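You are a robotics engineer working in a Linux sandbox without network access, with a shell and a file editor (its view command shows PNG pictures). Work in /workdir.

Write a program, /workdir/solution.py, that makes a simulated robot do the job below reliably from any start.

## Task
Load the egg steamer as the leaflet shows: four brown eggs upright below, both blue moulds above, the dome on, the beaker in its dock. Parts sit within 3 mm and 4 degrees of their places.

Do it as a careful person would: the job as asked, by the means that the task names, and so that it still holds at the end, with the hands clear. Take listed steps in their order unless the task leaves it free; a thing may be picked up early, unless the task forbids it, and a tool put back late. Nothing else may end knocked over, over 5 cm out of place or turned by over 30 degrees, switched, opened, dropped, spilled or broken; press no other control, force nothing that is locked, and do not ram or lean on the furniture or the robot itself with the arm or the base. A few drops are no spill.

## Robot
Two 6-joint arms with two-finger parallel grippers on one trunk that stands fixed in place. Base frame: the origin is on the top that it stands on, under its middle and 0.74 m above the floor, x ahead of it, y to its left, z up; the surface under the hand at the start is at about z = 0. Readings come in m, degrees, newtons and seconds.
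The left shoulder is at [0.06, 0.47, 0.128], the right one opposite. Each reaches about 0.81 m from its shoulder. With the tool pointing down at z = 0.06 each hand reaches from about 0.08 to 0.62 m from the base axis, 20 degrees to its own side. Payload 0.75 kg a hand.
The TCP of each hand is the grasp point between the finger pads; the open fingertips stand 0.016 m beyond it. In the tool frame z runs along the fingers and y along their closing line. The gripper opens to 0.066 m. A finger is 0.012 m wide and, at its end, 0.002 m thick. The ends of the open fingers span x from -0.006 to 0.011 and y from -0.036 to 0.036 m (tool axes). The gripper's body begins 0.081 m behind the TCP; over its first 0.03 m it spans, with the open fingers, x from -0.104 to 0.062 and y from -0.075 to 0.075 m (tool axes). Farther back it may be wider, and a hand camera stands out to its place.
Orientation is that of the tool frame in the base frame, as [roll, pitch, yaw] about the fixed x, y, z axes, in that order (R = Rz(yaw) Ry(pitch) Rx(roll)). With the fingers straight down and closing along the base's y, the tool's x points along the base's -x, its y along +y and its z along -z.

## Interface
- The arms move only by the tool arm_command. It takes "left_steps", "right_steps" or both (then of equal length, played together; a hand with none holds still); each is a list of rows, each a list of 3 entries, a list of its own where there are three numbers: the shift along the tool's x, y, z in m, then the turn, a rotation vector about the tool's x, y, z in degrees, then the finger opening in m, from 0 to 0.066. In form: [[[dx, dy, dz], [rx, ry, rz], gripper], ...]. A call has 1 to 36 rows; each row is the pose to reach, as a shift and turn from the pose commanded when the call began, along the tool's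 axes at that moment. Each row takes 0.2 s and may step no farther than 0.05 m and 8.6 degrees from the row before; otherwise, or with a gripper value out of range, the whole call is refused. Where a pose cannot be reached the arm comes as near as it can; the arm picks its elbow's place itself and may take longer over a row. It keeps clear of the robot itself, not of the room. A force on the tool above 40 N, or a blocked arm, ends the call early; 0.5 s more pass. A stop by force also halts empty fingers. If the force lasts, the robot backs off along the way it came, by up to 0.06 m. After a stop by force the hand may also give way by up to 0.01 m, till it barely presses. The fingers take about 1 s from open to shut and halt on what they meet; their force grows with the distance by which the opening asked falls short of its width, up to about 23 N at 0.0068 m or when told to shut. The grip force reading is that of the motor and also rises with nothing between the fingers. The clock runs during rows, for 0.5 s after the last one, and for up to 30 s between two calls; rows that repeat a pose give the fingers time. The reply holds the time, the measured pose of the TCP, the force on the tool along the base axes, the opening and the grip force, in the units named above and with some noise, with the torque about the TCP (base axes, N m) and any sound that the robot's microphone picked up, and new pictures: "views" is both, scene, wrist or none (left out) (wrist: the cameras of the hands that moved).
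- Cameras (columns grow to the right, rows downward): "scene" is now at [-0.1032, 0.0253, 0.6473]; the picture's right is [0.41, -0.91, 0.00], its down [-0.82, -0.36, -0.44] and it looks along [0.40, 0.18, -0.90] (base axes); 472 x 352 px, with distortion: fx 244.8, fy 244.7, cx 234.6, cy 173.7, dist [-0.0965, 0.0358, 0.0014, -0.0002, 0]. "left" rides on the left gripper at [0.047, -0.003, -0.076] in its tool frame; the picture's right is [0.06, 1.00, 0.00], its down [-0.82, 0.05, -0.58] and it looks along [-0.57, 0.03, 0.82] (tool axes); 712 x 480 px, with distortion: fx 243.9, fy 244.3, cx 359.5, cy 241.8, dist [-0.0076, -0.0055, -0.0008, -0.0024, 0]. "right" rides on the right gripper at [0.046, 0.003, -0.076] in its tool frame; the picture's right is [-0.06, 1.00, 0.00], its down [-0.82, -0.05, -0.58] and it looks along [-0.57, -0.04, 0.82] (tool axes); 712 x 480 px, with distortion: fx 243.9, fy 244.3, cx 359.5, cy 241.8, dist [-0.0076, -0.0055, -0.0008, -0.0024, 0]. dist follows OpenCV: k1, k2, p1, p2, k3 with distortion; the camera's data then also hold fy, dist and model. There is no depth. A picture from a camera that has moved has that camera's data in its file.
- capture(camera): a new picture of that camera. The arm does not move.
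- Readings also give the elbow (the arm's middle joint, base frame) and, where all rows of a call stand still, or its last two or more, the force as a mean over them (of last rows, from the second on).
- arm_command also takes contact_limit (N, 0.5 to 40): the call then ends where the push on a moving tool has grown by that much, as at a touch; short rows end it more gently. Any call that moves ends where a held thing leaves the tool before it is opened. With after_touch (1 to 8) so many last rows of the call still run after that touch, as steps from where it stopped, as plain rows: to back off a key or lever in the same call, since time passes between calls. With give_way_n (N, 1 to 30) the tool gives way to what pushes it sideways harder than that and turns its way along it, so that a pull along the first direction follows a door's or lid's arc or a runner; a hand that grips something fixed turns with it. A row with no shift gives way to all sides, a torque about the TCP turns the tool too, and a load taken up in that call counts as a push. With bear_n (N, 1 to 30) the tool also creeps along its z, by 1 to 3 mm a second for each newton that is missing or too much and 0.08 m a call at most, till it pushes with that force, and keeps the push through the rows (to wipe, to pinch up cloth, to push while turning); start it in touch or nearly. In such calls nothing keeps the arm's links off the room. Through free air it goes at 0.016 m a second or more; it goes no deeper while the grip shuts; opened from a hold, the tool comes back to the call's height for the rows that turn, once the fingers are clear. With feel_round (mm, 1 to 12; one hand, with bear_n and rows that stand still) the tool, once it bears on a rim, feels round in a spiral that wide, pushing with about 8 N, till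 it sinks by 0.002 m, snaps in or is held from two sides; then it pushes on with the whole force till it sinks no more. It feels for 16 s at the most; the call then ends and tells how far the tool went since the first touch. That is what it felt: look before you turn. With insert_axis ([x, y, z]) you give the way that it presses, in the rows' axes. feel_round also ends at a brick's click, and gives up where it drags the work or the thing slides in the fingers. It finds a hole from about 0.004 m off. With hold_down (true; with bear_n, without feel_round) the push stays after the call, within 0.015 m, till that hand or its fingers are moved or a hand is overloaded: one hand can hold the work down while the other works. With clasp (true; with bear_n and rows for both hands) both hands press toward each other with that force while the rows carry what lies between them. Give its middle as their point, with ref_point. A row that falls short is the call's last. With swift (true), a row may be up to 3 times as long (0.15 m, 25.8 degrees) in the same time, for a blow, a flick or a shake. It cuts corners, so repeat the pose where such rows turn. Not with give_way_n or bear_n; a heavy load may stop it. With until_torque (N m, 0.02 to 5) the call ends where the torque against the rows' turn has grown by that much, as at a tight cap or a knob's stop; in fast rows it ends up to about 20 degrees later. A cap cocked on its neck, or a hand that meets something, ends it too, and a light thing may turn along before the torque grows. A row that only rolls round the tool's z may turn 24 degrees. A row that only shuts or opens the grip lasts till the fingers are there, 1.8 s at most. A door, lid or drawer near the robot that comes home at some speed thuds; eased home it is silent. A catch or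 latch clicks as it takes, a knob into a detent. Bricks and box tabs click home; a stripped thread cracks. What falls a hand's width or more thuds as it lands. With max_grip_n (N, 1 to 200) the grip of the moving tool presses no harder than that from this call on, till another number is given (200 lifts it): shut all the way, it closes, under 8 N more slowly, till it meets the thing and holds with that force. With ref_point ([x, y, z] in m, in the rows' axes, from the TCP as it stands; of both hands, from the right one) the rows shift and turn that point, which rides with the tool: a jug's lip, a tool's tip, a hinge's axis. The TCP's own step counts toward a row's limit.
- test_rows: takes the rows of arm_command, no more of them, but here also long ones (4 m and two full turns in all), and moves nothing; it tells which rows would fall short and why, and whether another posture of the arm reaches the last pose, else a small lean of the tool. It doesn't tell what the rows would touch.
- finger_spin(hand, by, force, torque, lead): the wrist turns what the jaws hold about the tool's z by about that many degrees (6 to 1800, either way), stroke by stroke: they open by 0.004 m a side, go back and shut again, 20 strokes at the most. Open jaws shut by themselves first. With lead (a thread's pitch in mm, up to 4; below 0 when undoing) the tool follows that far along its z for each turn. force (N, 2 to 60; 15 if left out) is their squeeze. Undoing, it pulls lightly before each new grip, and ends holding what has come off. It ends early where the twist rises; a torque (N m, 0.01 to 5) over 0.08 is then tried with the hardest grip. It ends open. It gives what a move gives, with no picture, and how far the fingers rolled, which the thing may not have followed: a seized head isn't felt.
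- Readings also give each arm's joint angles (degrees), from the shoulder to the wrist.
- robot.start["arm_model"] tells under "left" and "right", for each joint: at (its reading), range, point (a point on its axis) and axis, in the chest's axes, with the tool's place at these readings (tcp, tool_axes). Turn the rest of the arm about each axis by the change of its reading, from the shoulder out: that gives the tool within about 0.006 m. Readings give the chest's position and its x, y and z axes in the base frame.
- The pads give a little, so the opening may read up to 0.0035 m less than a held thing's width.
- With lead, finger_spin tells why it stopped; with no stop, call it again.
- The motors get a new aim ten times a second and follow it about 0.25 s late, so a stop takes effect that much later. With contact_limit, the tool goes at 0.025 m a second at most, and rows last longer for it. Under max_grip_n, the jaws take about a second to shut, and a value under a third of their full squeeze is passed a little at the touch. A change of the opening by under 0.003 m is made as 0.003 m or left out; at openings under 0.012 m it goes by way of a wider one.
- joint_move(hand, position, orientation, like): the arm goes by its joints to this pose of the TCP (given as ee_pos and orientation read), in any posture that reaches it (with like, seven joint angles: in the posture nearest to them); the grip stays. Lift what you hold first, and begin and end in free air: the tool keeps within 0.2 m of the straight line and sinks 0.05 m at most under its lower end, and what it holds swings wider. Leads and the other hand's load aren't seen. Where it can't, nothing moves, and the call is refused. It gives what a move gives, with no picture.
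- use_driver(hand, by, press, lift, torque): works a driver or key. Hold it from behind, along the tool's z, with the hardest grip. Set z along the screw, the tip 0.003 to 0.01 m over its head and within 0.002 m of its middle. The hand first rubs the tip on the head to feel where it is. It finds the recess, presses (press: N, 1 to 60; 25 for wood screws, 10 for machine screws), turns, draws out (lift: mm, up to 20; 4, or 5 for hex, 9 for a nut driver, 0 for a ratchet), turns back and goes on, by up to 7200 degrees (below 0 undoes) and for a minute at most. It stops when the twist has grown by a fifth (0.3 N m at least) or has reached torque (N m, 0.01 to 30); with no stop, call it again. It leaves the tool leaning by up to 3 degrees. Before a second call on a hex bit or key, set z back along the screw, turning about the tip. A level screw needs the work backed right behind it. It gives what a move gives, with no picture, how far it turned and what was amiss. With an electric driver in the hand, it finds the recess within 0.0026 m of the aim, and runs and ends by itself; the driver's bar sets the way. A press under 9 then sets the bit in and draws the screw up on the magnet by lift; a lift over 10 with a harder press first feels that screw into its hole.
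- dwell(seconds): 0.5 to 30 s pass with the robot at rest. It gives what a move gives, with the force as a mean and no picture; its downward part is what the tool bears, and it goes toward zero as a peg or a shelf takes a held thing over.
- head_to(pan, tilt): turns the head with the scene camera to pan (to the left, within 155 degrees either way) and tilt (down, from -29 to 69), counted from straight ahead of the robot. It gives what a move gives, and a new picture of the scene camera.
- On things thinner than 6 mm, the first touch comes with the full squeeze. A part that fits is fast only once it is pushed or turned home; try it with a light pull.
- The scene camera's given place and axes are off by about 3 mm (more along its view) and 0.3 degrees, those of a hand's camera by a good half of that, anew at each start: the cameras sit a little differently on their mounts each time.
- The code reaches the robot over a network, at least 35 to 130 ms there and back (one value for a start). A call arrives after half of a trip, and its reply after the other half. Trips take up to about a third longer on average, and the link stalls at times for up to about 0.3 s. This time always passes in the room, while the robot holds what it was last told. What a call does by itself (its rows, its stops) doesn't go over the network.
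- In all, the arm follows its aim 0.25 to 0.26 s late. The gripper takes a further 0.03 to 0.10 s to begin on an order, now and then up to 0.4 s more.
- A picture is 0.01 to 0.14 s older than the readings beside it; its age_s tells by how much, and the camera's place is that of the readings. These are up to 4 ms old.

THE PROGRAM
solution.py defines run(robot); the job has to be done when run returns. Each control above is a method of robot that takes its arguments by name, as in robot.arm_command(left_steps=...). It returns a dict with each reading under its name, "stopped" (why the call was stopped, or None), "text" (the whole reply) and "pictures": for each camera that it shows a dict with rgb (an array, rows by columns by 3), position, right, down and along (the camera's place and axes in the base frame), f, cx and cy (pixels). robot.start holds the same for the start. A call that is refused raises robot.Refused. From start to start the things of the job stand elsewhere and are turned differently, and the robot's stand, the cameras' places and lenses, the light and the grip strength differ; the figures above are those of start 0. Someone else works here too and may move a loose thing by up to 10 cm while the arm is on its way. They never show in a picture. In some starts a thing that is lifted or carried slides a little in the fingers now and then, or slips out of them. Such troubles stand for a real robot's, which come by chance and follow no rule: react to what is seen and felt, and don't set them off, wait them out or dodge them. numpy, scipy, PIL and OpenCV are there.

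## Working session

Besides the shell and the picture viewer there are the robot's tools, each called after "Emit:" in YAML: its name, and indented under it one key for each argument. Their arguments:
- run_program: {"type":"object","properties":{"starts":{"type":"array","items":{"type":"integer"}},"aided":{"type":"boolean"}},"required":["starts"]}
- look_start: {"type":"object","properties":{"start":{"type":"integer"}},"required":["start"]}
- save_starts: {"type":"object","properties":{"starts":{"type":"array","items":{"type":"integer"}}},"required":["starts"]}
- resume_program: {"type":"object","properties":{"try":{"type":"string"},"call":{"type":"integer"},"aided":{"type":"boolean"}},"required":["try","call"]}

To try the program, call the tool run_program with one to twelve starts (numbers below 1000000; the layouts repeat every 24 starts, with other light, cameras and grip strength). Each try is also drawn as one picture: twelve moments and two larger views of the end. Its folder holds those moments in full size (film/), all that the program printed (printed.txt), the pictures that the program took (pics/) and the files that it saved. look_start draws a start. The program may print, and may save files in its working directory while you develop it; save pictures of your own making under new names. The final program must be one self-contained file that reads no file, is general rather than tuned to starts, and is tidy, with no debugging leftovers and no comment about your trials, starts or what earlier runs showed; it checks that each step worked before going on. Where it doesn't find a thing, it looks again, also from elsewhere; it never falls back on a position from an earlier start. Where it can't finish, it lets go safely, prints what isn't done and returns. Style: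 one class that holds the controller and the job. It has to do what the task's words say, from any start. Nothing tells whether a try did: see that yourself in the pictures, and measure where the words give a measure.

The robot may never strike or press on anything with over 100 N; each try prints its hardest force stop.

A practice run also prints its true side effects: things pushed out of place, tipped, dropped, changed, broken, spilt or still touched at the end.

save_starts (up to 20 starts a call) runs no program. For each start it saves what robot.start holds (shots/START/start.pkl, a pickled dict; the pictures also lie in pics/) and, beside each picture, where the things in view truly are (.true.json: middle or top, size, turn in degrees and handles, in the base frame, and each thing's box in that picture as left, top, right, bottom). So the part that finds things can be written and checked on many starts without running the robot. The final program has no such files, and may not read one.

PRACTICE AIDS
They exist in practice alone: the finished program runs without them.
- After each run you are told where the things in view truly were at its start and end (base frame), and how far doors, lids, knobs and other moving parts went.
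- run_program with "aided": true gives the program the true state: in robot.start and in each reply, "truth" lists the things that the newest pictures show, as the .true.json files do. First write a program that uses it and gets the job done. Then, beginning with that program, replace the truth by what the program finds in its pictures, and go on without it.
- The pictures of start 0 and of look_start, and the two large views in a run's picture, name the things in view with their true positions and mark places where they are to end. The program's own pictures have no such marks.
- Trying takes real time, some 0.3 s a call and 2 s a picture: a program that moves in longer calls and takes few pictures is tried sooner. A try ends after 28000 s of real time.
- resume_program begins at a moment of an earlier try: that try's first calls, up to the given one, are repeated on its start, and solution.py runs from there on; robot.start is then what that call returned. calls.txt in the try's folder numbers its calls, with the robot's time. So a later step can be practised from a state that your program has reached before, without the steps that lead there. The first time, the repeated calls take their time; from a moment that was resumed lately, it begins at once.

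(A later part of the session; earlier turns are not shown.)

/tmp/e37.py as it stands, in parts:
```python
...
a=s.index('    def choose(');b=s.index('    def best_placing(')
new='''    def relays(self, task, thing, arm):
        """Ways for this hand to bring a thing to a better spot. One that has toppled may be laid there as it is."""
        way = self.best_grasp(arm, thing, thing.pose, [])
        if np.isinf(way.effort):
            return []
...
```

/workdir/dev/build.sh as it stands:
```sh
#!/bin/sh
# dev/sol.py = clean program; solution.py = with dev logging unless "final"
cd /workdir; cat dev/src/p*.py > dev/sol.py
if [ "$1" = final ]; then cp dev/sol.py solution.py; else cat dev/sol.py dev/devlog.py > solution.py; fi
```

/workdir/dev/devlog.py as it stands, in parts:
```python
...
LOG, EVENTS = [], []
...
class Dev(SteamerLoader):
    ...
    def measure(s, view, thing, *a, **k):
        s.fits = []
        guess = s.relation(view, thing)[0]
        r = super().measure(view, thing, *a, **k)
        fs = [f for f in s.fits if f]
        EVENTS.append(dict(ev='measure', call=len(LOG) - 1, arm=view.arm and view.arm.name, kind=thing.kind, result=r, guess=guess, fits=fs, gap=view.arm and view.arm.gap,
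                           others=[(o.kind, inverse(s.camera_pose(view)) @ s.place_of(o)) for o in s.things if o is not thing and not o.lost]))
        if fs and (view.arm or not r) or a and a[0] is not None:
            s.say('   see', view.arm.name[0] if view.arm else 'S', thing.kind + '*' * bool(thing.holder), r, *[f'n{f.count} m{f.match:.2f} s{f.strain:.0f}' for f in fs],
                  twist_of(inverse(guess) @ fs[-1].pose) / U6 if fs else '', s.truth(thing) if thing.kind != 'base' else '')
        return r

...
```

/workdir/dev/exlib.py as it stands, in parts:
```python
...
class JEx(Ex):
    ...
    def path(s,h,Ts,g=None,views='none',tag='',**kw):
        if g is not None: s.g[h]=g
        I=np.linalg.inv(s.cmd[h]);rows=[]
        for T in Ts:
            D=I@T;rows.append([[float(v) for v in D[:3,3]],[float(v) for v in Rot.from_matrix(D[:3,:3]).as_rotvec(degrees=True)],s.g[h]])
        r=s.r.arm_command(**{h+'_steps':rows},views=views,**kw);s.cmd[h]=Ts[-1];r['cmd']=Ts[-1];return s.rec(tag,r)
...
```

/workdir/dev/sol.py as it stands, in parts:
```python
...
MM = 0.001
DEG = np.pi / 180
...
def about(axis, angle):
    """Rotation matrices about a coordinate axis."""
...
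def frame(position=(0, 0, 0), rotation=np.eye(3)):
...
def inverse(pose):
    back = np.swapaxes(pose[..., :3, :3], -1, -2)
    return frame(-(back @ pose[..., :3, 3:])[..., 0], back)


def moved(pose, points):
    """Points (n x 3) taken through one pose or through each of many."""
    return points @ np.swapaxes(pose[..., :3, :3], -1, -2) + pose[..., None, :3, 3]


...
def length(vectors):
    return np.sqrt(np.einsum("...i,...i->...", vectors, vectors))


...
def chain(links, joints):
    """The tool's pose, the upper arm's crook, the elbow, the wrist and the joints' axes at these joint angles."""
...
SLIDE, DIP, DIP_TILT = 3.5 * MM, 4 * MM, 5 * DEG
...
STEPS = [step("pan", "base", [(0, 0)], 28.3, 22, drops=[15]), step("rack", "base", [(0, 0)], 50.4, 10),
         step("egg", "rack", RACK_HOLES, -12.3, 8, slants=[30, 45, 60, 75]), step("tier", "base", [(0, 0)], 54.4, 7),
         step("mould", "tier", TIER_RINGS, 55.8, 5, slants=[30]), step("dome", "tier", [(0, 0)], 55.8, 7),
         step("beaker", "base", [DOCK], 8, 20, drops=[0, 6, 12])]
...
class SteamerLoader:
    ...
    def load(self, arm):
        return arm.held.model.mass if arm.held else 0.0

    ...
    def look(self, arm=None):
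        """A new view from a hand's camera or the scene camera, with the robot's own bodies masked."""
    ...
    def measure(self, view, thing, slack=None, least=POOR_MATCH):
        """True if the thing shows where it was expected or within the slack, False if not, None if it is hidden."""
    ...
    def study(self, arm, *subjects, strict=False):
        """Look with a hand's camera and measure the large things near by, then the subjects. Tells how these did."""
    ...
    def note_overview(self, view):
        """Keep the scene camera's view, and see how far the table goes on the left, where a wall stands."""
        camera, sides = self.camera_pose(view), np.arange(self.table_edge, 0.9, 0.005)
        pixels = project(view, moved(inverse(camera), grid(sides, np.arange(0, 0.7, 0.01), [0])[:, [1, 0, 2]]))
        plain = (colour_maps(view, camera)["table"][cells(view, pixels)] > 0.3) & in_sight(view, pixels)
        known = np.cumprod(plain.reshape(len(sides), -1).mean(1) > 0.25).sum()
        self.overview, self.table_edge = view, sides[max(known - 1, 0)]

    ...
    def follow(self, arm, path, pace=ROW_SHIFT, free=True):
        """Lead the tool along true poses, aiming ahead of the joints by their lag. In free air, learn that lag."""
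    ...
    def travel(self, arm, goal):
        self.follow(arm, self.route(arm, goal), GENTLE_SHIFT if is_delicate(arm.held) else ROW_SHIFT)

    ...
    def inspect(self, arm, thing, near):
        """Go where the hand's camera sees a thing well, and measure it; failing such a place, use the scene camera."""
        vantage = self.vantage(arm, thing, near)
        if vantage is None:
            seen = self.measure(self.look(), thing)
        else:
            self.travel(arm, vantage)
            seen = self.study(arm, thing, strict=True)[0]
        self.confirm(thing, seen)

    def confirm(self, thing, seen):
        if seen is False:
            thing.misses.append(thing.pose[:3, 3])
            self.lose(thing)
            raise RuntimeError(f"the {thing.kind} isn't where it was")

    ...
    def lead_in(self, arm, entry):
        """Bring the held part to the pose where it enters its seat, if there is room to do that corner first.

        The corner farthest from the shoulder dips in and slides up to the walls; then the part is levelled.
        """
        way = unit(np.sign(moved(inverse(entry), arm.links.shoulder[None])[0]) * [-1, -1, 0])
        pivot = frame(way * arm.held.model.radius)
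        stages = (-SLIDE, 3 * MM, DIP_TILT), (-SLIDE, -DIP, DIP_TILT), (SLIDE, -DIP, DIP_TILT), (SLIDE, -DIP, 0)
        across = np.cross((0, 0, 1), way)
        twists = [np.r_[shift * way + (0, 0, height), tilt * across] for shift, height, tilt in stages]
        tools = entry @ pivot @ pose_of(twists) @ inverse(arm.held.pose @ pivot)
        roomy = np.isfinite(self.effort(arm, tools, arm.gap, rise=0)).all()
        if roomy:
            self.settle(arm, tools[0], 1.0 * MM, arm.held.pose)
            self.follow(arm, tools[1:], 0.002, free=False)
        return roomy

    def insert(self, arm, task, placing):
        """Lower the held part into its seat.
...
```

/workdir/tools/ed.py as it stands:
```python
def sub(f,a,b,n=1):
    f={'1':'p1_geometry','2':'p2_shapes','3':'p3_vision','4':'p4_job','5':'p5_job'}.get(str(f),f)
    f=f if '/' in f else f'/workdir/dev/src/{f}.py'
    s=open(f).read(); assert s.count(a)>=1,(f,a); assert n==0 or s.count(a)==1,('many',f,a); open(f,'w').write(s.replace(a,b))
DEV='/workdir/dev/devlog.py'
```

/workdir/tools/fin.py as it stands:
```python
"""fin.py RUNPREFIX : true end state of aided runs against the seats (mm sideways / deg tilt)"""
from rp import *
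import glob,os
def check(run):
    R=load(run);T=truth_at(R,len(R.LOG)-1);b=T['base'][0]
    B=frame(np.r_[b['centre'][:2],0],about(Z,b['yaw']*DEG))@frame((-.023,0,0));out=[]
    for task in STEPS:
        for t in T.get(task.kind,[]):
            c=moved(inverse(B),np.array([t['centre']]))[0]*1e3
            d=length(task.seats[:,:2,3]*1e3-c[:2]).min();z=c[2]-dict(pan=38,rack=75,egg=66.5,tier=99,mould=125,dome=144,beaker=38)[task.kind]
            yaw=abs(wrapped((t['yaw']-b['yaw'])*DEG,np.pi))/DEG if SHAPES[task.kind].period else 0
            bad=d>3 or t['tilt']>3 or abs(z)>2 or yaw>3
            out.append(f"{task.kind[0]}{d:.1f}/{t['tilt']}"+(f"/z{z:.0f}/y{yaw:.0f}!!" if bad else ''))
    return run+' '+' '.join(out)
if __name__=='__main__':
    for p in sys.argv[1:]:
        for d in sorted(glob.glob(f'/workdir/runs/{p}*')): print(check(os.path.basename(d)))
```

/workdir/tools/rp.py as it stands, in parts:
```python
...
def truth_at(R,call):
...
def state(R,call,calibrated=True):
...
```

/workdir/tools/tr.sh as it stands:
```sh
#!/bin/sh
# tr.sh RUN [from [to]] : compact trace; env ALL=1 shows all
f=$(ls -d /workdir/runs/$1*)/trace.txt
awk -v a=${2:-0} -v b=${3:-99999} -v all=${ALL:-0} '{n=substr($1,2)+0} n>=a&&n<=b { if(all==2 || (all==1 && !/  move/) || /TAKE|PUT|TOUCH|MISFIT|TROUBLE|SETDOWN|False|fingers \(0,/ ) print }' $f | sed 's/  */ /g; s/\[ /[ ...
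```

```bash
cd /workdir; cat > /tmp/s42.py <<'E'
import sys; sys.path.insert(0,'/workdir/tools')
from rp import *
np.set_printoptions(precision=1,suppress=True,linewidth=200)
R=load('040_start84')
for e in R.EV:
    if e['ev']=='move' and e['call'] in(336,338,340,342,344):
        j=state(R,337)[0];L=j.arms[0].links;c=chain(L,e['joints']);print(e['call'],e['joints']/DEG,c.crook*1e3,c.elbow*1e3)
for c in (35,142,275,337,339):
    j,v=state(R,c);j.note_overview(v);a=j.table_edge;j.errors[:]=0;j.table_edge=.574;v.colour_maps=None;j.note_overview(v);print(c,a,j.table_edge)
print(L)
import glob,os
for d in sorted(glob.glob('/workdir/runs/040*')):
    R=load(os.path.basename(d));j,v=state(R,[i for i,l in enumerate(R.LOG) if l[0]=='capture'][0]);j.note_overview(v)
    ms=[e for e in R.EV if e['ev']=='move' and e['arm']=='left']
    print(d[-2:],round(j.table_edge,3),max(chain(j.arms[0].links,e['joints']).crook[1] for e in ms).round(3), [t['centre'] for t in R.LOG[0][2]['truth'] if 'waffle iron top' in t['name'] or 'lower waffle' in t['name']])
E
python /tmp/s42.py
```

```text
336 [-77.8   3.9 111.   -0.2  45.9   4.3] [ 64.3 449.9 427.3] [ 76.9 391.9 423.2]
338 [-56.2 -28.  109.    4.1  91.3 -16.9] [-18.3 586.9 393. ] [ 11.  543.3 420.9]
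340 [-46.1 -30.4 110.8   3.6  94.4 -14.9] [-45.3 579.6 386.7] [ -9.7 542.6 416.8]
342 [-80.1  15.4  95.6   2.   69.3 -74.8] [ 73.7 391.3 417.2] [ 83.6 334.8 401.3]
344 [ -4.7 -31.1 110.1   2.2 101.5   0.5] [-94.3 482.6 385. ] [-43.5 478.5 415.7]
35 0.574 0.574
142 0.574 0.574
275 0.619 0.609
337 0.629 0.614
339 0.624 0.614
namespace(shoulder=array([0.1, 0.5, 0.1]), upper=array([ 0.1, -0. ,  0.3]), fore=np.float64(0.3000705417064461), hand=np.float64(0.19972428495303224), limits=array([[-3.1,  3.1],
       [-1.8,  1.2],
       [ 0. ,  3.1],
       [-3.1,  3.1],
       [-1.8,  2.2],
       [-3.1,  3.1]]))
74 0.594 0.504 [[0.344, -0.24, 0.012]]
75 0.604 0.546 [[0.344, -0.24, 0.012]]
76 0.604 0.538 [[0.344, -0.24, 0.012], [0.305, -0.405, 0.006]]
77 0.699 0.571 [[0.305, -0.305, 0.006]]
78 0.609 0.566 [[0.344, -0.24, 0.012]]
79 0.714 0.577 [[0.305, -0.305, 0.006]]
80 0.704 0.562 [[0.305, -0.305, 0.006]]
81 0.649 0.57 [[0.305, -0.355, 0.006]]
82 0.699 0.552 []
83 0.699 0.598 [[0.305, -0.305, 0.006]]
84 0.614 0.587 [[0.344, -0.24, 0.012]]
85 0.604 0.516 [[0.344, -0.24, 0.012]]
```

```bash
cd /workdir; python - <<'E'
import sys; sys.path.insert(0,'tools')
from ed import *
sub(5,'''        """Go where the hand's camera sees a thing well, and measure it; failing such a place, use the scene camera."""
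        vantage = self.vantage(arm, thing, near)
        if vantage is None:
            seen = self.measure(self.look(), thing)
        else:
            self.travel(arm, vantage)
            seen = self.study(arm, thing, strict=True)[0]
        self.confirm(thing, seen)
''','''        """Go where the hand's camera sees a thing well, and measure it; failing such a place, use the scene camera.

        Till an arm's errors are known, its camera can't tell them from a thing that was moved. The scene camera can.
        """
        vantage = self.vantage(arm, thing, near)
        if vantage is not None:
            self.travel(arm, vantage)
        if vantage is None or not arm.calibrated:
            self.confirm(thing, self.measure(self.look(), thing))
        if vantage is not None:
            self.confirm(thing, self.study(arm, thing, strict=True)[0])
''')
sub(DEV,"if fs and (view.arm or not r) or a and a[0] is not None:","if fs and (view.arm or not r or thing.kind in ('base', 'holder')) or a and a[0] is not None:")
E
cat > /tmp/s43.py <<'E'
import sys; sys.path.insert(0,'/workdir/tools')
from rp import *
import glob,os,collections
np.set_printoptions(precision=1,suppress=True,linewidth=200)
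S=collections.defaultdict(list)
for d in sorted(glob.glob('/workdir/runs/03[47]*')+glob.glob('/workdir/runs/04*')):
    R=load(os.path.basename(d))
    if not R.LOG[0][2].get('truth'): continue
    T=truth_at(R,len(R.LOG)-1);b=T['base'][0]
    B=frame(np.r_[b['centre'][:2],0],about(Z,b['yaw']*DEG))@frame((-.023,0,0))
    arms={}
    for e in R.EV:
        if e['ev']=='fit' and e['held']: arms[e['kind']]=e['arm']
    for task in STEPS:
        for t in T.get(task.kind,[]):
            c=moved(inverse(B),np.array([t['centre']]))[0]*1e3
            dd=c[:2]-task.seats[:,:2,3]*1e3; o=dd[length(dd).argmin()]
            if length(o)<6: S[task.kind].append(np.r_[o,B[:2,:2]@o*[1,1 if arms.get(task.kind)=='left' else -1]])
for k,v in S.items():
    v=np.array(v);print(k,len(v),'base frame',v[:,:2].mean(0),v[:,:2].std(0),'world',v[:,2:].mean(0),v[:,2:].std(0),'max',np.sort(length(v[:,:2]))[-3:])
E
python /tmp/s43.py
```

```text
pan 30 base frame [-0.   0.2] [0.9 1.1] world [0.2 0. ] [1.1 0.9] max [2.  2.2 2.4]
rack 30 base frame [0.3 0.1] [0.6 0.9] world [ 0.1 -0.3] [0.9 0.6] max [1.6 1.7 1.7]
egg 119 base frame [0.3 0.1] [0.7 1. ] world [ 0.1 -0.3] [1.  0.7] max [2.2 2.3 2.8]
tier 29 base frame [1.  0.7] [0.5 0.5] world [ 0.6 -0.9] [0.5 0.5] max [2.  2.1 2.1]
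mould 58 base frame [0.6 0.5] [0.7 0.9] world [ 0.5 -0.6] [0.9 0.7] max [2.2 2.2 2.3]
dome 29 base frame [1.4 0.7] [0.7 0.9] world [ 0.6 -1.4] [0.9 0.7] max [2.4 2.7 2.8]
beaker 29 base frame [-0.4  0.3] [0.6 0.4] world [ 0.3 -0. ] [0.4 0.7] max [1.5 1.6 1.8]
```

```bash
cd /workdir; for s in 74 76 78 79 80 82 85; do ALL=2 tools/tr.sh 040_start$s | grep -E "MISFIT (tier|dome)" | sed -E 's/^\[[0-9]+ t[0-9]+\] MISFIT //; s/\| true.*//; s/\[[^]]*\] //' | tr '\n' ' '; echo; done; n=$(tools/tr.sh 040_start80 | grep "PUT.*tier" | sed -E 's/^\[([0-9]+).*/\1/'); ALL=2 tools/tr.sh 040_start80 $((n+4)) $((n+14))
```

```text
tier* [0.3 -0.3 0.9 0.5 -0.9]  tier [-0. 0.1 -0.9 -0.1 0.3]  dome* [-0.2 -0.2 0.6 -0. -0.2]  dome [0.1 0.2 0.4 0.2 0.]  
tier* [0.2 0.2 -0.4 0.3 -0.3]  tier [-0.2 -0.2 -1. -0.3 0.2]  dome* [1.2 0.6 1.1 0.1 -0.1]  dome [1.4 -0. 1.2 0.2 0.1]  
tier* [-3.6 -2.3 3.9 -0.8 0.9]  tier* [-3.1 -2.6 3.8 -0.8 0.8]  tier* [1.9 -0.1 -0.1 1.4 -1.8]  tier* [1.5 1.2 -2. 0.5 -0.8]  tier [-0.4 -0.6 -2.1 -0.4 0.2]  dome* [0.4 -0.2 0.7 -0. 0.]  dome [-0.1 0.3 0.1 0.6 -0.1]  
tier* [-0.5 -0. -0.4 0.1 0.]  tier [0.7 0.2 -0.3 -0.3 0.1]  dome* [-0.2 -0.8 0.7 -0. 0.1]  dome [-0.2 -0.7 0.6 0.1 -0.]  
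tier* [-0. -0.3 0.2 0.6 -0.4]  tier [-0. -0.1 -1.2 -0.3 0.1]  dome* [0.4 -1.4 0.6 -0. 0.1]  dome [-0. 0.6 0.1 1. -0.]  
tier* [-0.6 -1.2 0.2 0.2 -0.1]  tier [0.3 0.5 -0.2 -0.4 0.1]  dome* [0.7 1.2 1.1 0.1 -0.1]  dome [-0.3 -0.7 0.2 0.1 -0.]  
tier* [-0.1 0.3 1.7 1.2 -1.2]  tier* [-0.3 0.2 -0.6 0.4 -0.4]  tier [0.7 -0.2 -0.8 -0.1 0.3]  dome* [-0.2 -0.9 1.2 0.5 -0.3]  dome [-0.3 -0.9 0.7 0.3 -0.1]  
[219 t321] see l base None 
[219 t321] see l tier* True n162 m0.73 s0 [0.1 0.1 0.1 -0. -0. 0.] | true [351. 255. 120.] tilt 0 est-true [-1.9 -1.2 -0.5]
[220 t322] move l [351.1 250.2 152.5] miss [-0.2 0.1 -0.2] [0.1 -0. -0.2] F [-3.5, 2.8, -3.0]
[221 t326] move l [350.9 250.5 138.2] miss [-0.5 0.8 -0.6] [0.1 0.2 0.2] F [3.1, -1.8, 0.3]
[221 t326] LEAD True | true [352. 253. 101.] tilt 2 est-true [-1.3 -2.1 0.3]
[222 t328] move l [348.5 253.1 132.7] miss [0.4 -0.6 3.] [-0.4 -0.4 0.3] F [3.0, -1.9, 1.5]
[222 t328] TOUCH 3.0
[223 t328] see l base None 
[223 t328] see l tier* True n167 m0.73 s3 [1.3 1.4 0.1 1. -0.9 -0.5] | true [352. 253. 100.] tilt 1 est-true [-2.3 -0.8 -1.]
[223 t328] MISFIT tier* [0.8 0.2 0.7 0.2] [-0. -0.3 0.2 0.6 -0.4] | true [352. 253. 100.] tilt 1 est-true [-2.3 -0.8 -1.]
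[224 t329] fingers (0.01966666666666667,) gap 0.02 0.0
[225 t331] move l [348.8 252.9 179.2] miss [0. -0.4 -1.1] [-0.1 -0.1 -0.1] F [2.0, -0.2, -3.5]
[226 t332] move l [355.9 244.9 179.9] miss [-0.5 1.3 -0.6] [0.1 -0.1 0.1] F [-3.4, 2.6, -1.1]
[227 t332] see l tier True n324 m0.87 s0 [-0.5 -0.4 -0.3 -0.2 0.4 0.] | true [351. 254. 99.] tilt 0 est-true [-1.9 -1.5 -1.3]
[227 t332] MISFIT tier [0.1 0.5 0.3 0.2] [-0. -0.1 -1.2 -0.3 0.1] | true [351. 254. 99.] tilt 0 est-true [-1.9 -1.5 -1.3]
[228 t332] CHOOSE mould left 0.02 cpu 0.4
[229 t338] move l [142.6 -34.6 78.] miss [-0.1 -0.4 1.3] [-0. 0.1 0.3] F [0.7, -1.0, 1.5]
```

```bash
cd /workdir; python - <<'E'
import sys; sys.path.insert(0,'tools')
from ed import *
sub(5,'''        The corner farthest from the shoulder dips in and slides up to the walls; then the part is levelled.
''','''        The corner farthest from the shoulder dips in and slides up to the walls. Then the part is levelled and drawn
        off the walls again.
''')
sub(5,'''        stages = (-SLIDE, 3 * MM, DIP_TILT), (-SLIDE, -DIP, DIP_TILT), (SLIDE, -DIP, DIP_TILT), (SLIDE, -DIP, 0)
''','''        stages = [(-SLIDE, 3 * MM, DIP_TILT), (-SLIDE, -DIP, DIP_TILT), (SLIDE, -DIP, DIP_TILT), (SLIDE, -DIP, 0),
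                  (-0.4 * SLIDE, -DIP, 0)]
''')
sub(5,'''            self.follow(arm, tools[1:], 0.002, free=False)
''','''            for leg in (tools[1:-1], tools[-1:]):
                self.follow(arm, leg, 0.002, free=False)
''')
E
sed -i 's/-\.023,0,0/-.0227,0,0/' tools/fin.py /tmp/s43.py; dev/build.sh; awk 'length($0)>120' dev/sol.py
```

```text
(no output)
```

Emit:
run_program:
  starts: [84,82,86,87,88,89,90,91,92,93,94,95]
  aided: true

```text
start 84: the program ran to its end; ended at 510 s after 347 calls; force stops 0; side effects: none; picture: runs/041_start84/film.png
truly, at the start (base frame, m): egg steamer base middle [0.386, 0.129, 0.031], turned -85.0 degrees; water pan middle [0.27, 0.346, 0.01], turned 76.0 degrees; egg rack middle [0.42, 0.34, 0.025], turned -90.0 degrees; brown egg middle [0.165, 0.004, 0.028], turned -9.0 degrees; brown egg middle [0.062, -0.088, 0.028], turned -62.0 degrees; brown egg middle [0.165, 0.212, 0.028], turned 49.0 degrees; brown egg middle [0.305, -0.116, 0.031], turned -89.0 degrees; upper tier middle [0.432, -0.072, 0.045], turned -89.0 degrees; blue egg bite mould middle [0.167, 0.127, 0.015], turned -10.0 degrees; blue egg bite mould middle [0.068, 0.243, 0.015], turned 102.0 degrees; steamer dome middle [0.4, 0.522, 0.034], turned 4.0 degrees; water beaker middle [0.257, 0.213, 0.03], turned 24.0 degrees; wooden egg holder middle [0.27, -0.083, 0.01], turned -89.0 degrees; waffle iron top middle [0.344, -0.24, 0.012], turned -90.0 degrees; leaflet middle [0.614, 0.189, 0.133], turned -91.0 degrees; lamp cap middle [0.205, -0.38, 0.008], turned -90.0 degrees
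truly, at the end (base frame, m): egg steamer base middle [0.386, 0.129, 0.031], turned -85.0 degrees; egg rack middle [0.383, 0.153, 0.075], turned -84.0 degrees; brown egg middle [0.35, 0.184, 0.067], turned 19.0 degrees; brown egg middle [0.409, 0.189, 0.067], turned 42.0 degrees; brown egg middle [0.356, 0.116, 0.067], turned 108.0 degrees; upper tier middle [0.383, 0.152, 0.099], turned -84.0 degrees; blue egg bite mould middle [0.378, 0.188, 0.125], turned 21.0 degrees; blue egg bite mould middle [0.386, 0.116, 0.125], turned 147.0 degrees; steamer dome middle [0.382, 0.152, 0.144], turned -84.0 degrees; water beaker middle [0.393, 0.049, 0.038], turned 30.0 degrees; clamp knob middle [0.21, -0.5, 0.011], turned -90.0 degrees; pin cap middle [0.205, -0.44, 0.009], turned -90.0 degrees; lower waffle plate middle [0.305, -0.405, 0.006], turned -90.0 degrees; lamp cap middle [0.205, -0.38, 0.008], turned -90.0 degrees; waffle iron base middle [0.382, -0.59, 0.045], turned -90.0 degrees; upper waffle plate middle [0.44, -0.405, 0.023], turned -90.0 degrees
Trouble: the egg doesn't sit well
The steamer is loaded.
cpu 73.036020572 calls 348 pictures 131

start 82: the program ran to its end; ended at 501 s after 320 calls; force stops 0; side effects: es dome is still touched; picture: runs/041_start82/film.png
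truly, at the start (base frame, m): egg steamer base middle [0.368, 0.238, 0.031], turned -96.0 degrees; water pan middle [0.265, 0.435, 0.01], turned -90.0 degrees; egg rack middle [0.42, 0.44, 0.025], turned -90.0 degrees; brown egg middle [0.221, 0.262, 0.028], turned -22.0 degrees; brown egg middle [0.115, 0.207, 0.028], turned 154.0 degrees; brown egg middle [0.231, 0.011, 0.031], turned -90.0 degrees; brown egg middle [0.299, 0.011, 0.031], turned -90.0 degrees; upper tier middle [0.415, 0.024, 0.045], turned -98.0 degrees; blue egg bite mould middle [0.135, 0.126, 0.015], turned 63.0 degrees; blue egg bite mould middle [0.112, -0.021, 0.015], turned -37.0 degrees; steamer dome middle [0.299, 0.615, 0.034], turned 43.0 degrees; water beaker middle [0.16, 0.382, 0.03], turned 92.0 degrees; waffle iron base middle [0.382, -0.49, 0.045], turned -90.0 degrees; leaflet middle [0.619, -0.46, 0.133], turned -90.0 degrees; upper waffle plate middle [0.44, -0.305, 0.023], turned -90.0 degrees; clamp knob middle [0.21, -0.4, 0.011], turned -90.0 degrees
truly, at the end (base frame, m): egg steamer base middle [0.368, 0.237, 0.031], turned -96.0 degrees; egg rack middle [0.37, 0.26, 0.075], turned -96.0 degrees; brown egg middle [0.344, 0.297, 0.067], turned 9.0 degrees; brown egg middle [0.337, 0.229, 0.067], turned -64.0 degrees; upper tier middle [0.371, 0.259, 0.099], turned -96.0 degrees; blue egg bite mould middle [0.368, 0.224, 0.125], turned 74.0 degrees; blue egg bite mould middle [0.374, 0.3, 0.132], turned -37.0 degrees; steamer dome middle [0.373, 0.256, 0.198], turned -97.0 degrees; water beaker middle [0.16, 0.382, 0.03], turned 92.0 degrees; clamp knob middle [0.21, -0.4, 0.011], turned -90.0 degrees; leaflet middle [0.614, 0.281, 0.133], turned -91.0 degrees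; waffle iron base middle [0.382, -0.49, 0.045], turned -90.0 degrees; pin cap middle [0.205, -0.34, 0.009], turned -90.0 degrees; drip tray middle [0.267, -0.64, 0.01], turned -90.0 degrees; lower waffle plate middle [0.305, -0.305, 0.006], turned -90.0 degrees; wooden egg holder middle [0.264, 0.046, 0.01], turned -91.0 degrees
Trouble: the dome isn't in the fingers as it was
Trouble: there is no room to set the dome down
Trouble: there is no room to set the dome down
Trouble: there is no room to set the dome down
Trouble: there is no room to set the dome down
Trouble: there is no room to set the dome down
Trouble: there is no room to set the dome down
Trouble: there is no room to set the dome down
Trouble: there is no room to set the dome down
Trouble: there is no room to set the dome down
Trouble: there is no room to set the dome down
Trouble: there is no room to set the dome down
Trouble: there is no room to set the dome down
Trouble: there is no room to set the dome down
Trouble: there is no room to set the dome down
Trouble: there is no room to set the dome down
Trouble: there is no room to set the dome down
Trouble: there is no room to set the dome down
Trouble: there is no room to set the dome down
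Not done: dome, beaker.
cpu 112.384786362 calls 321 pictures 139

start 86: the program ran to its end; ended at 496 s after 303 calls; force stops 0; side effects: none; picture: runs/041_start86/film.png
truly, at the start (base frame, m): egg steamer base middle [0.379, 0.23, 0.031], turned -93.0 degrees; water pan middle [0.259, 0.434, 0.01], turned -103.0 degrees; egg rack middle [0.416, 0.444, 0.025], turned -88.0 degrees; brown egg middle [0.128, 0.307, 0.028], turned -29.0 degrees; brown egg middle [0.165, 0.126, 0.028], turned 6.0 degrees; brown egg middle [0.259, 0.252, 0.028], turned 95.0 degrees; brown egg middle [0.079, 0.106, 0.028], turned 23.0 degrees; upper tier middle [0.409, 0.03, 0.045], turned -92.0 degrees; blue egg bite mould middle [0.23, 0.315, 0.015], turned -90.0 degrees; blue egg bite mould middle [0.194, -0.1, 0.015], turned 8.0 degrees; steamer dome middle [0.295, 0.623, 0.034], turned 89.0 degrees; water beaker middle [0.235, 0.163, 0.03], turned -97.0 degrees; waffle iron base middle [0.382, -0.49, 0.045], turned -90.0 degrees; leaflet middle [0.619, -0.46, 0.133], turned -90.0 degrees; upper waffle plate middle [0.44, -0.305, 0.023], turned -90.0 degrees; lower waffle plate middle [0.305, -0.305, 0.006], turned -90.0 degrees
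truly, at the end (base frame, m): egg steamer base middle [0.379, 0.23, 0.031], turned -93.0 degrees; egg rack middle [0.38, 0.252, 0.075], turned -93.0 degrees; brown egg middle [0.408, 0.216, 0.066], turned -3.0 degrees; brown egg middle [0.348, 0.22, 0.067], turned 113.0 degrees; brown egg middle [0.352, 0.287, 0.067], turned 78.0 degrees; upper tier middle [0.379, 0.252, 0.099], turned -92.0 degrees; blue egg bite mould middle [0.377, 0.216, 0.125], turned -108.0 degrees; blue egg bite mould middle [0.38, 0.288, 0.125], turned 31.0 degrees; steamer dome middle [0.379, 0.251, 0.144], turned 87.0 degrees; water beaker middle [0.375, 0.149, 0.038], turned -101.0 degrees; clamp knob middle [0.21, -0.4, 0.011], turned -90.0 degrees; waffle iron base middle [0.382, -0.49, 0.045], turned -90.0 degrees; pin cap middle [0.205, -0.34, 0.009], turned -90.0 degrees; drip tray middle [0.267, -0.64, 0.01], turned -90.0 degrees; lower waffle plate middle [0.305, -0.305, 0.006], turned -90.0 degrees; lamp cap middle [0.205, -0.28, 0.008], turned -90.0 degrees
Trouble: the base isn't found
Trouble: the beaker isn't where it was
The steamer is loaded.
cpu 86.03861744000001 calls 304 pictures 123

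start 87: the program ran to its end; ended at 446 s after 307 calls; force stops 0; side effects: none; picture: runs/041_start87/film.png
truly, at the start (base frame, m): egg steamer base middle [0.349, 0.137, 0.031], turned -85.0 degrees; water pan middle [0.262, 0.363, 0.01], turned -101.0 degrees; egg rack middle [0.42, 0.34, 0.025], turned -90.0 degrees; brown egg middle [0.152, 0.147, 0.028], turned 16.0 degrees; brown egg middle [0.132, -0.147, 0.028], turned -75.0 degrees; brown egg middle [0.105, -0.042, 0.028], turned 17.0 degrees; brown egg middle [0.21, -0.197, 0.028], turned 116.0 degrees; upper tier middle [0.427, -0.095, 0.045], turned -91.0 degrees; blue egg bite mould middle [0.217, 0.231, 0.015], turned 21.0 degrees; blue egg bite mould middle [0.096, 0.274, 0.015], turned -102.0 degrees; steamer dome middle [0.351, 0.519, 0.034], turned -7.0 degrees; water beaker middle [0.224, 0.124, 0.03], turned -20.0 degrees; upper waffle plate middle [0.44, -0.405, 0.023], turned -90.0 degrees; waffle iron base middle [0.382, -0.59, 0.045], turned -90.0 degrees; lower waffle plate middle [0.305, -0.405, 0.006], turned -90.0 degrees; leaflet middle [0.619, -0.56, 0.133], turned -90.0 degrees
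truly, at the end (base frame, m): egg steamer base middle [0.349, 0.137, 0.031], turned -85.0 degrees; egg rack middle [0.347, 0.158, 0.075], turned -85.0 degrees; brown egg middle [0.321, 0.122, 0.067], turned 14.0 degrees; brown egg middle [0.314, 0.189, 0.067], turned 34.0 degrees; upper tier middle [0.348, 0.159, 0.099], turned -85.0 degrees; blue egg bite mould middle [0.345, 0.194, 0.125], turned 36.0 degrees; blue egg bite mould middle [0.351, 0.123, 0.125], turned -74.0 degrees; steamer dome middle [0.348, 0.158, 0.144], turned -85.0 degrees; water beaker middle [0.357, 0.057, 0.038], turned 0.0 degrees; clamp knob middle [0.21, -0.5, 0.011], turned -90.0 degrees; pin cap middle [0.205, -0.44, 0.009], turned -90.0 degrees; lower waffle plate middle [0.305, -0.405, 0.006], turned -90.0 degrees; lamp cap middle [0.205, -0.38, 0.008], turned -90.0 degrees; waffle iron base middle [0.382, -0.59, 0.045], turned -90.0 degrees; upper waffle plate middle [0.44, -0.405, 0.023], turned -90.0 degrees; waffle iron top middle [0.344, -0.24, 0.012], turned -90.0 degrees
Trouble: the pan isn't where it was
The steamer is loaded.
cpu 70.31818933599999 calls 308 pictures 124

start 88: the program ran to its end; ended at 466 s after 309 calls; force stops 0; side effects: none; picture: runs/041_start88/film.png
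truly, at the start (base frame, m): egg steamer base middle [0.37, 0.138, 0.031], turned -92.0 degrees; water pan middle [0.243, 0.401, 0.01], turned 119.0 degrees; egg rack middle [0.417, 0.334, 0.025], turned -91.0 degrees; brown egg middle [0.066, -0.096, 0.028], turned -96.0 degrees; brown egg middle [0.224, 0.072, 0.028], turned -14.0 degrees; brown egg middle [0.165, -0.087, 0.028], turned 115.0 degrees; brown egg middle [0.312, -0.088, 0.031], turned -87.0 degrees; upper tier middle [0.424, -0.076, 0.045], turned -89.0 degrees; blue egg bite mould middle [0.143, 0.189, 0.015], turned 2.0 degrees; blue egg bite mould middle [0.244, 0.174, 0.015], turned -78.0 degrees; steamer dome middle [0.452, 0.51, 0.034], turned -77.0 degrees; water beaker middle [0.126, 0.028, 0.03], turned -175.0 degrees; wooden egg holder middle [0.277, -0.055, 0.01], turned -87.0 degrees; waffle iron top middle [0.344, -0.24, 0.012], turned -90.0 degrees; leaflet middle [0.612, 0.157, 0.133], turned -89.0 degrees; lower waffle plate middle [0.305, -0.405, 0.006], turned -90.0 degrees
truly, at the end (base frame, m): egg steamer base middle [0.37, 0.138, 0.031], turned -92.0 degrees; egg rack middle [0.372, 0.159, 0.075], turned -92.0 degrees; brown egg middle [0.343, 0.195, 0.066], turned 154.0 degrees; brown egg middle [0.34, 0.127, 0.066], turned -47.0 degrees; upper tier middle [0.371, 0.161, 0.099], turned -92.0 degrees; blue egg bite mould middle [0.37, 0.126, 0.125], turned 16.0 degrees; blue egg bite mould middle [0.372, 0.197, 0.125], turned -102.0 degrees; steamer dome middle [0.37, 0.161, 0.144], turned -93.0 degrees; water beaker middle [0.367, 0.058, 0.038], turned 167.0 degrees; clamp knob middle [0.21, -0.5, 0.011], turned -90.0 degrees; pin cap middle [0.205, -0.44, 0.009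], turned -90.0 degrees; lower waffle plate middle [0.305, -0.405, 0.006], turned -90.0 degrees; lamp cap middle [0.205, -0.38, 0.008], turned -90.0 degrees; waffle iron base middle [0.382, -0.59, 0.045], turned -90.0 degrees; upper waffle plate middle [0.44, -0.405, 0.023], turned -90.0 degrees; waffle iron top middle [0.344, -0.24, 0.012], turned -90.0 degrees
The steamer is loaded.
cpu 71.195467803 calls 310 pictures 125

start 89: the program ran to its end; ended at 489 s after 323 calls; force stops 0; side effects: none; picture: runs/041_start89/film.png
truly, at the start (base frame, m): egg steamer base middle [0.375, 0.237, 0.031], turned -94.0 degrees; water pan middle [0.239, 0.434, 0.01], turned -80.0 degrees; egg rack middle [0.424, 0.441, 0.025], turned -87.0 degrees; brown egg middle [0.111, 0.151, 0.028], turned -105.0 degrees; brown egg middle [0.312, 0.067, 0.031], turned -95.0 degrees; brown egg middle [0.072, 0.073, 0.028], turned 42.0 degrees; brown egg middle [0.038, 0.15, 0.028], turned -116.0 degrees; upper tier middle [0.467, 0.016, 0.045], turned -103.0 degrees; blue egg bite mould middle [0.115, 0.325, 0.015], turned 110.0 degrees; blue egg bite mould middle [0.096, 0.246, 0.015], turned 16.0 degrees; steamer dome middle [0.266, 0.601, 0.034], turned -7.0 degrees; water beaker middle [0.249, 0.194, 0.03], turned 80.0 degrees; waffle iron base middle [0.382, -0.49, 0.045], turned -90.0 degrees; leaflet middle [0.619, -0.46, 0.133], turned -90.0 degrees; upper waffle plate middle [0.44, -0.305, 0.023], turned -90.0 degrees; lower waffle plate middle [0.305, -0.305, 0.006], turned -90.0 degrees
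truly, at the end (base frame, m): egg steamer base middle [0.375, 0.237, 0.031], turned -94.0 degrees; water pan middle [0.377, 0.259, 0.038], turned 86.0 degrees; egg rack middle [0.376, 0.259, 0.075], turned -94.0 degrees; brown egg middle [0.349, 0.295, 0.066], turned -94.0 degrees; brown egg middle [0.344, 0.227, 0.067], turned -64.0 degrees; brown egg middle [0.404, 0.223, 0.067], turned 99.0 degrees; upper tier middle [0.377, 0.259, 0.099], turned -94.0 degrees; blue egg bite mould middle [0.374, 0.223, 0.125], turned 129.0 degrees; blue egg bite mould middle [0.38, 0.294, 0.125], turned 28.0 degrees; steamer dome middle [0.378, 0.259, 0.144], turned -94.0 degrees; water beaker middle [0.37, 0.157, 0.038], turned 85.0 degrees; clamp knob middle [0.21, -0.4, 0.011], turned -90.0 degrees; waffle iron base middle [0.382, -0.49, 0.045], turned -90.0 degrees; pin cap middle [0.205, -0.34, 0.009], turned -90.0 degrees; drip tray middle [0.267, -0.64, 0.01], turned -90.0 degrees; lower waffle plate middle [0.305, -0.305, 0.006], turned -90.0 degrees
Trouble: the egg doesn't sit well
The steamer is loaded.
cpu 72.422089872 calls 324 pictures 127

start 90: the program ran to its end; ended at 425 s after 293 calls; force stops 0; side effects: none; picture: runs/041_start90/film.png
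truly, at the start (base frame, m): egg steamer base middle [0.402, 0.297, 0.031], turned -85.0 degrees; water pan middle [0.272, 0.495, 0.01], turned 10.0 degrees; egg rack middle [0.451, 0.659, 0.025], turned -78.0 degrees; brown egg middle [0.226, 0.116, 0.031], turned -73.0 degrees; brown egg middle [0.116, 0.117, 0.028], turned -15.0 degrees; brown egg middle [0.151, 0.289, 0.028], turned 69.0 degrees; brown egg middle [0.311, 0.07, 0.031], turned -73.0 degrees; upper tier middle [0.43, 0.08, 0.045], turned -90.0 degrees; blue egg bite mould middle [0.252, 0.373, 0.015], turned -91.0 degrees; blue egg bite mould middle [0.243, 0.286, 0.015], turned 148.0 degrees; steamer dome middle [0.235, 0.674, 0.034], turned -20.0 degrees; water beaker middle [0.276, 0.209, 0.03], turned -98.0 degrees; waffle iron base middle [0.382, -0.44, 0.045], turned -90.0 degrees; overflow ring middle [0.42, -0.615, 0.005], turned -90.0 degrees; leaflet middle [0.619, -0.41, 0.133], turned -90.0 degrees; drip tray middle [0.267, -0.59, 0.01], turned -90.0 degrees
truly, at the end (base frame, m): egg steamer base middle [0.402, 0.297, 0.031], turned -85.0 degrees; water pan middle [0.399, 0.319, 0.038], turned -85.0 degrees; egg rack middle [0.399, 0.32, 0.075], turned -86.0 degrees; brown egg middle [0.366, 0.352, 0.067], turned 34.0 degrees; brown egg middle [0.431, 0.288, 0.067], turned 108.0 degrees; brown egg middle [0.372, 0.284, 0.067], turned -30.0 degrees; upper tier middle [0.399, 0.319, 0.099], turned -86.0 degrees; blue egg bite mould middle [0.396, 0.355, 0.125], turned -111.0 degrees; blue egg bite mould middle [0.401, 0.283, 0.125], turned 139.0 degrees; steamer dome middle [0.399, 0.319, 0.144], turned -86.0 degrees; water beaker middle [0.408, 0.217, 0.038], turned -118.0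 degrees; waffle iron base middle [0.382, -0.44, 0.045], turned -90.0 degrees; clamp knob middle [0.21, -0.35, 0.011], turned -90.0 degrees; drip tray middle [0.267, -0.59, 0.01], turned -90.0 degrees; pin cap middle [0.205, -0.29, 0.009], turned -90.0 degrees; hinge pin middle [0.257, -0.685, 0.008], turned -90.0 degrees
The steamer is loaded.
cpu 66.075594688 calls 294 pictures 116

start 91: the program ran to its end; ended at 467 s after 311 calls; force stops 0; side effects: none; picture: runs/041_start91/film.png
truly, at the start (base frame, m): egg steamer base middle [0.366, 0.128, 0.031], turned -94.0 degrees; water pan middle [0.245, 0.359, 0.01], turned -31.0 degrees; egg rack middle [0.413, 0.324, 0.025], turned -91.0 degrees; brown egg middle [0.117, 0.001, 0.028], turned -172.0 degrees; brown egg middle [0.115, 0.242, 0.028], turned -171.0 degrees; brown egg middle [0.148, -0.139, 0.028], turned -117.0 degrees; brown egg middle [0.299, -0.089, 0.031], turned -90.0 degrees; upper tier middle [0.413, -0.088, 0.045], turned -91.0 degrees; blue egg bite mould middle [0.227, 0.217, 0.015], turned -166.0 degrees; blue egg bite mould middle [0.213, 0.072, 0.015], turned 101.0 degrees; steamer dome middle [0.426, 0.503, 0.034], turned 16.0 degrees; water beaker middle [0.22, -0.198, 0.03], turned 10.0 degrees; wooden egg holder middle [0.265, -0.055, 0.01], turned -90.0 degrees; waffle iron top middle [0.344, -0.24, 0.012], turned -90.0 degrees; leaflet middle [0.606, 0.168, 0.133], turned -90.0 degrees; lower waffle plate middle [0.305, -0.405, 0.006], turned -90.0 degrees
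truly, at the end (base frame, m): egg steamer base middle [0.366, 0.128, 0.031], turned -94.0 degrees; egg rack middle [0.368, 0.15, 0.075], turned -94.0 degrees; brown egg middle [0.396, 0.114, 0.067], turned -129.0 degrees; brown egg middle [0.341, 0.186, 0.066], turned -139.0 degrees; brown egg middle [0.336, 0.118, 0.067], turned -53.0 degrees; upper tier middle [0.368, 0.15, 0.099], turned -94.0 degrees; blue egg bite mould middle [0.37, 0.186, 0.125], turned -164.0 degrees; blue egg bite mould middle [0.366, 0.114, 0.125], turned 120.0 degrees; steamer dome middle [0.368, 0.15, 0.144], turned -94.0 degrees; water beaker middle [0.36, 0.048, 0.038], turned 20.0 degrees; clamp knob middle [0.21, -0.5, 0.011], turned -90.0 degrees; pin cap middle [0.205, -0.44, 0.009], turned -90.0 degrees; lower waffle plate middle [0.305, -0.405, 0.006], turned -90.0 degrees; lamp cap middle [0.205, -0.38, 0.008], turned -90.0 degrees; waffle iron base middle [0.382, -0.59, 0.045], turned -90.0 degrees; upper waffle plate middle [0.44, -0.405, 0.023], turned -90.0 degrees
The steamer is loaded.
cpu 66.301829601 calls 312 pictures 123

start 92: the program ran to its end; ended at 451 s after 292 calls; force stops 0; side effects: none; picture: runs/041_start92/film.png
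truly, at the start (base frame, m): egg steamer base middle [0.349, 0.243, 0.031], turned -83.0 degrees; water pan middle [0.24, 0.452, 0.01], turned -82.0 degrees; egg rack middle [0.424, 0.459, 0.025], turned -87.0 degrees; brown egg middle [0.232, 0.058, 0.031], turned -79.0 degrees; brown egg middle [0.051, 0.188, 0.028], turned -51.0 degrees; brown egg middle [0.092, 0.053, 0.028], turned 73.0 degrees; brown egg middle [0.312, 0.004, 0.031], turned -79.0 degrees; upper tier middle [0.438, 0.014, 0.045], turned -87.0 degrees; blue egg bite mould middle [0.15, 0.223, 0.015], turned -82.0 degrees; blue egg bite mould middle [0.118, 0.324, 0.015], turned -50.0 degrees; steamer dome middle [0.268, 0.619, 0.034], turned 8.0 degrees; water beaker middle [0.169, 0.155, 0.03], turned 16.0 degrees; waffle iron base middle [0.382, -0.49, 0.045], turned -90.0 degrees; leaflet middle [0.619, -0.46, 0.133], turned -90.0 degrees; upper waffle plate middle [0.44, -0.305, 0.023], turned -90.0 degrees; lower waffle plate middle [0.305, -0.305, 0.006], turned -90.0 degrees
truly, at the end (base frame, m): egg steamer base middle [0.347, 0.182, 0.031], turned -83.0 degrees; water pan middle [0.344, 0.204, 0.038], turned -83.0 degrees; egg rack middle [0.344, 0.203, 0.075], turned -83.0 degrees; brown egg middle [0.378, 0.173, 0.066], turned -61.0 degrees; brown egg middle [0.31, 0.233, 0.067], turned -10.0 degrees; brown egg middle [0.319, 0.166, 0.067], turned 176.0 degrees; upper tier middle [0.345, 0.203, 0.099], turned -83.0 degrees; blue egg bite mould middle [0.348, 0.168, 0.125], turned -58.0 degrees; blue egg bite mould middle [0.341, 0.239, 0.125], turned -29.0 degrees; steamer dome middle [0.345, 0.202, 0.144], turned -83.0 degrees; water beaker middle [0.356, 0.102, 0.038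], turned -9.0 degrees; clamp knob middle [0.21, -0.4, 0.011], turned -90.0 degrees; waffle iron base middle [0.382, -0.49, 0.045], turned -90.0 degrees; pin cap middle [0.205, -0.34, 0.009], turned -90.0 degrees; drip tray middle [0.267, -0.64, 0.01], turned -90.0 degrees; lower waffle plate middle [0.305, -0.305, 0.006], turned -90.0 degrees
Trouble: the base isn't where it was
Trouble: the pan doesn't sit well
Trouble: there is no way to bring the pan to its place
The steamer is loaded.
cpu 82.923827863 calls 293 pictures 117

start 93: the program ran to its end; ended at 470 s after 309 calls; force stops 0; side effects: none; picture: runs/041_start93/film.png
truly, at the start (base frame, m): egg steamer base middle [0.36, 0.134, 0.031], turned -100.0 degrees; water pan middle [0.255, 0.328, 0.01], turned -91.0 degrees; egg rack middle [0.42, 0.34, 0.025], turned -90.0 degrees; brown egg middle [0.07, 0.095, 0.028], turned 120.0 degrees; brown egg middle [0.131, 0.283, 0.028], turned -104.0 degrees; brown egg middle [0.154, -0.045, 0.028], turned -6.0 degrees; brown egg middle [0.318, -0.102, 0.031], turned -84.0 degrees; upper tier middle [0.43, -0.07, 0.045], turned -90.0 degrees; blue egg bite mould middle [0.225, 0.212, 0.015], turned -94.0 degrees; blue egg bite mould middle [0.23, 0.135, 0.015], turned -90.0 degrees; steamer dome middle [0.344, 0.533, 0.034], turned -8.0 degrees; water beaker middle [0.149, 0.189, 0.03], turned -140.0 degrees; wooden egg holder middle [0.281, -0.072, 0.01], turned -84.0 degrees; waffle iron top middle [0.344, -0.24, 0.012], turned -90.0 degrees; leaflet middle [0.604, 0.16, 0.133], turned -90.0 degrees; lamp cap middle [0.205, -0.38, 0.008], turned -90.0 degrees
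truly, at the end (base frame, m): egg steamer base middle [0.36, 0.134, 0.031], turned -100.0 degrees; egg rack middle [0.364, 0.157, 0.075], turned -100.0 degrees; brown egg middle [0.399, 0.185, 0.067], turned -153.0 degrees; brown egg middle [0.34, 0.196, 0.067], turned -68.0 degrees; brown egg middle [0.387, 0.118, 0.067], turned 18.0 degrees; brown egg middle [0.328, 0.129, 0.067], turned -42.0 degrees; upper tier middle [0.364, 0.155, 0.099], turned -100.0 degrees; blue egg bite mould middle [0.359, 0.12, 0.125], turned -150.0 degrees; blue egg bite mould middle [0.37, 0.191, 0.125], turned -119.0 degrees; steamer dome middle [0.364, 0.154, 0.144], turned -100.0 degrees; water beaker middle [0.347, 0.055, 0.038], turned -7.0 degrees; clamp knob middle [0.21, -0.5, 0.011], turned -90.0 degrees; pin cap middle [0.205, -0.44, 0.009], turned -90.0 degrees; lower waffle plate middle [0.305, -0.405, 0.006], turned -90.0 degrees; lamp cap middle [0.205, -0.38, 0.008], turned -90.0 degrees; waffle iron base middle [0.382, -0.59, 0.045], turned -90.0 degrees
The steamer is loaded.
cpu 67.495339894 calls 310 pictures 123

start 94: the program ran to its end; ended at 439 s after 283 calls; force stops 0; side effects: none; picture: runs/041_start94/film.png
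truly, at the start (base frame, m): egg steamer base middle [0.378, 0.193, 0.031], turned -7.0 degrees; water pan middle [0.235, 0.373, 0.01], turned -96.0 degrees; egg rack middle [0.409, 0.383, 0.025], turned -94.0 degrees; brown egg middle [0.172, -0.137, 0.028], turned -91.0 degrees; brown egg middle [0.291, 0.005, 0.031], turned -87.0 degrees; brown egg middle [0.227, -0.066, 0.031], turned -87.0 degrees; brown egg middle [0.295, -0.063, 0.031], turned -87.0 degrees; upper tier middle [0.411, -0.041, 0.045], turned -93.0 degrees; blue egg bite mould middle [0.123, 0.002, 0.015], turned -8.0 degrees; blue egg bite mould middle [0.147, 0.089, 0.015], turned -125.0 degrees; steamer dome middle [0.278, 0.555, 0.034], turned -81.0 degrees; water beaker middle [0.16, 0.214, 0.03], turned -87.0 degrees; waffle iron top middle [0.344, -0.19, 0.012], turned -90.0 degrees; wooden egg holder middle [0.259, -0.03, 0.01], turned -87.0 degrees; leaflet middle [0.604, 0.21, 0.133], turned -90.0 degrees; lower waffle plate middle [0.305, -0.355, 0.006], turned -90.0 degrees
truly, at the end (base frame, m): egg steamer base middle [0.378, 0.193, 0.031], turned -7.0 degrees; egg rack middle [0.356, 0.195, 0.075], turned 173.0 degrees; brown egg middle [0.393, 0.221, 0.067], turned -106.0 degrees; brown egg middle [0.386, 0.161, 0.066], turned -72.0 degrees; brown egg middle [0.326, 0.229, 0.066], turned -74.0 degrees; brown egg middle [0.319, 0.169, 0.066], turned -142.0 degrees; upper tier middle [0.355, 0.196, 0.099], turned -6.0 degrees; blue egg bite mould middle [0.319, 0.2, 0.125], turned 31.0 degrees; blue egg bite mould middle [0.391, 0.192, 0.125], turned -94.0 degrees; steamer dome middle [0.356, 0.195, 0.144], turned 173.0 degrees; water beaker middle [0.458, 0.184, 0.038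], turned 175.0 degrees; clamp knob middle [0.21, -0.45, 0.011], turned -90.0 degrees; pin cap middle [0.205, -0.39, 0.009], turned -90.0 degrees; waffle iron base middle [0.382, -0.54, 0.045], turned -90.0 degrees; lower waffle plate middle [0.305, -0.355, 0.006], turned -90.0 degrees; lamp cap middle [0.205, -0.33, 0.008], turned -90.0 degrees
The steamer is loaded.
cpu 63.412204446000004 calls 284 pictures 112

start 95: the program ran to its end; ended at 476 s after 296 calls; force stops 0; side effects: none; picture: runs/041_start95/film.png
truly, at the start (base frame, m): egg steamer base middle [0.334, 0.134, 0.031], turned -163.0 degrees; water pan middle [0.219, 0.329, 0.01], turned -159.0 degrees; egg rack middle [0.389, 0.333, 0.025], turned -95.0 degrees; brown egg middle [0.225, -0.032, 0.031], turned -89.0 degrees; brown egg middle [0.153, 0.014, 0.028], turned -10.0 degrees; brown egg middle [0.117, -0.116, 0.028], turned 165.0 degrees; brown egg middle [0.294, -0.099, 0.031], turned -89.0 degrees; upper tier middle [0.433, -0.072, 0.045], turned -88.0 degrees; blue egg bite mould middle [0.142, 0.109, 0.015], turned -43.0 degrees; blue egg bite mould middle [0.144, 0.2, 0.015], turned 95.0 degrees; steamer dome middle [0.382, 0.515, 0.034], turned -133.0 degrees; water beaker middle [0.199, -0.199, 0.03], turned -164.0 degrees; wooden egg holder middle [0.26, -0.065, 0.01], turned -89.0 degrees; waffle iron top middle [0.344, -0.24, 0.012], turned -90.0 degrees; leaflet middle [0.614, 0.144, 0.133], turned -89.0 degrees; lower waffle plate middle [0.305, -0.405, 0.006], turned -90.0 degrees
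truly, at the end (base frame, m): egg steamer base middle [0.334, 0.134, 0.031], turned -163.0 degrees; egg rack middle [0.357, 0.14, 0.075], turned -162.0 degrees; brown egg middle [0.316, 0.158, 0.066], turned -70.0 degrees; brown egg middle [0.399, 0.122, 0.066], turned 18.0 degrees; brown egg middle [0.38, 0.179, 0.067], turned -170.0 degrees; brown egg middle [0.334, 0.101, 0.067], turned 30.0 degrees; upper tier middle [0.356, 0.142, 0.099], turned -162.0 degrees; blue egg bite mould middle [0.321, 0.13, 0.125], turned 10.0 degrees; blue egg bite mould middle [0.39, 0.153, 0.125], turned 149.0 degrees; steamer dome middle [0.356, 0.142, 0.144], turned -162.0 degrees; water beaker middle [0.257, 0.11, 0.038], turned 171.0 degrees; clamp knob middle [0.21, -0.5, 0.011], turned -90.0 degrees; pin cap middle [0.205, -0.44, 0.009], turned -90.0 degrees; lower waffle plate middle [0.305, -0.405, 0.006], turned -90.0 degrees; lamp cap middle [0.205, -0.38, 0.008], turned -90.0 degrees; waffle iron base middle [0.382, -0.59, 0.045], turned -90.0 degrees
The steamer is loaded.
cpu 61.247061069000004 calls 297 pictures 118
```

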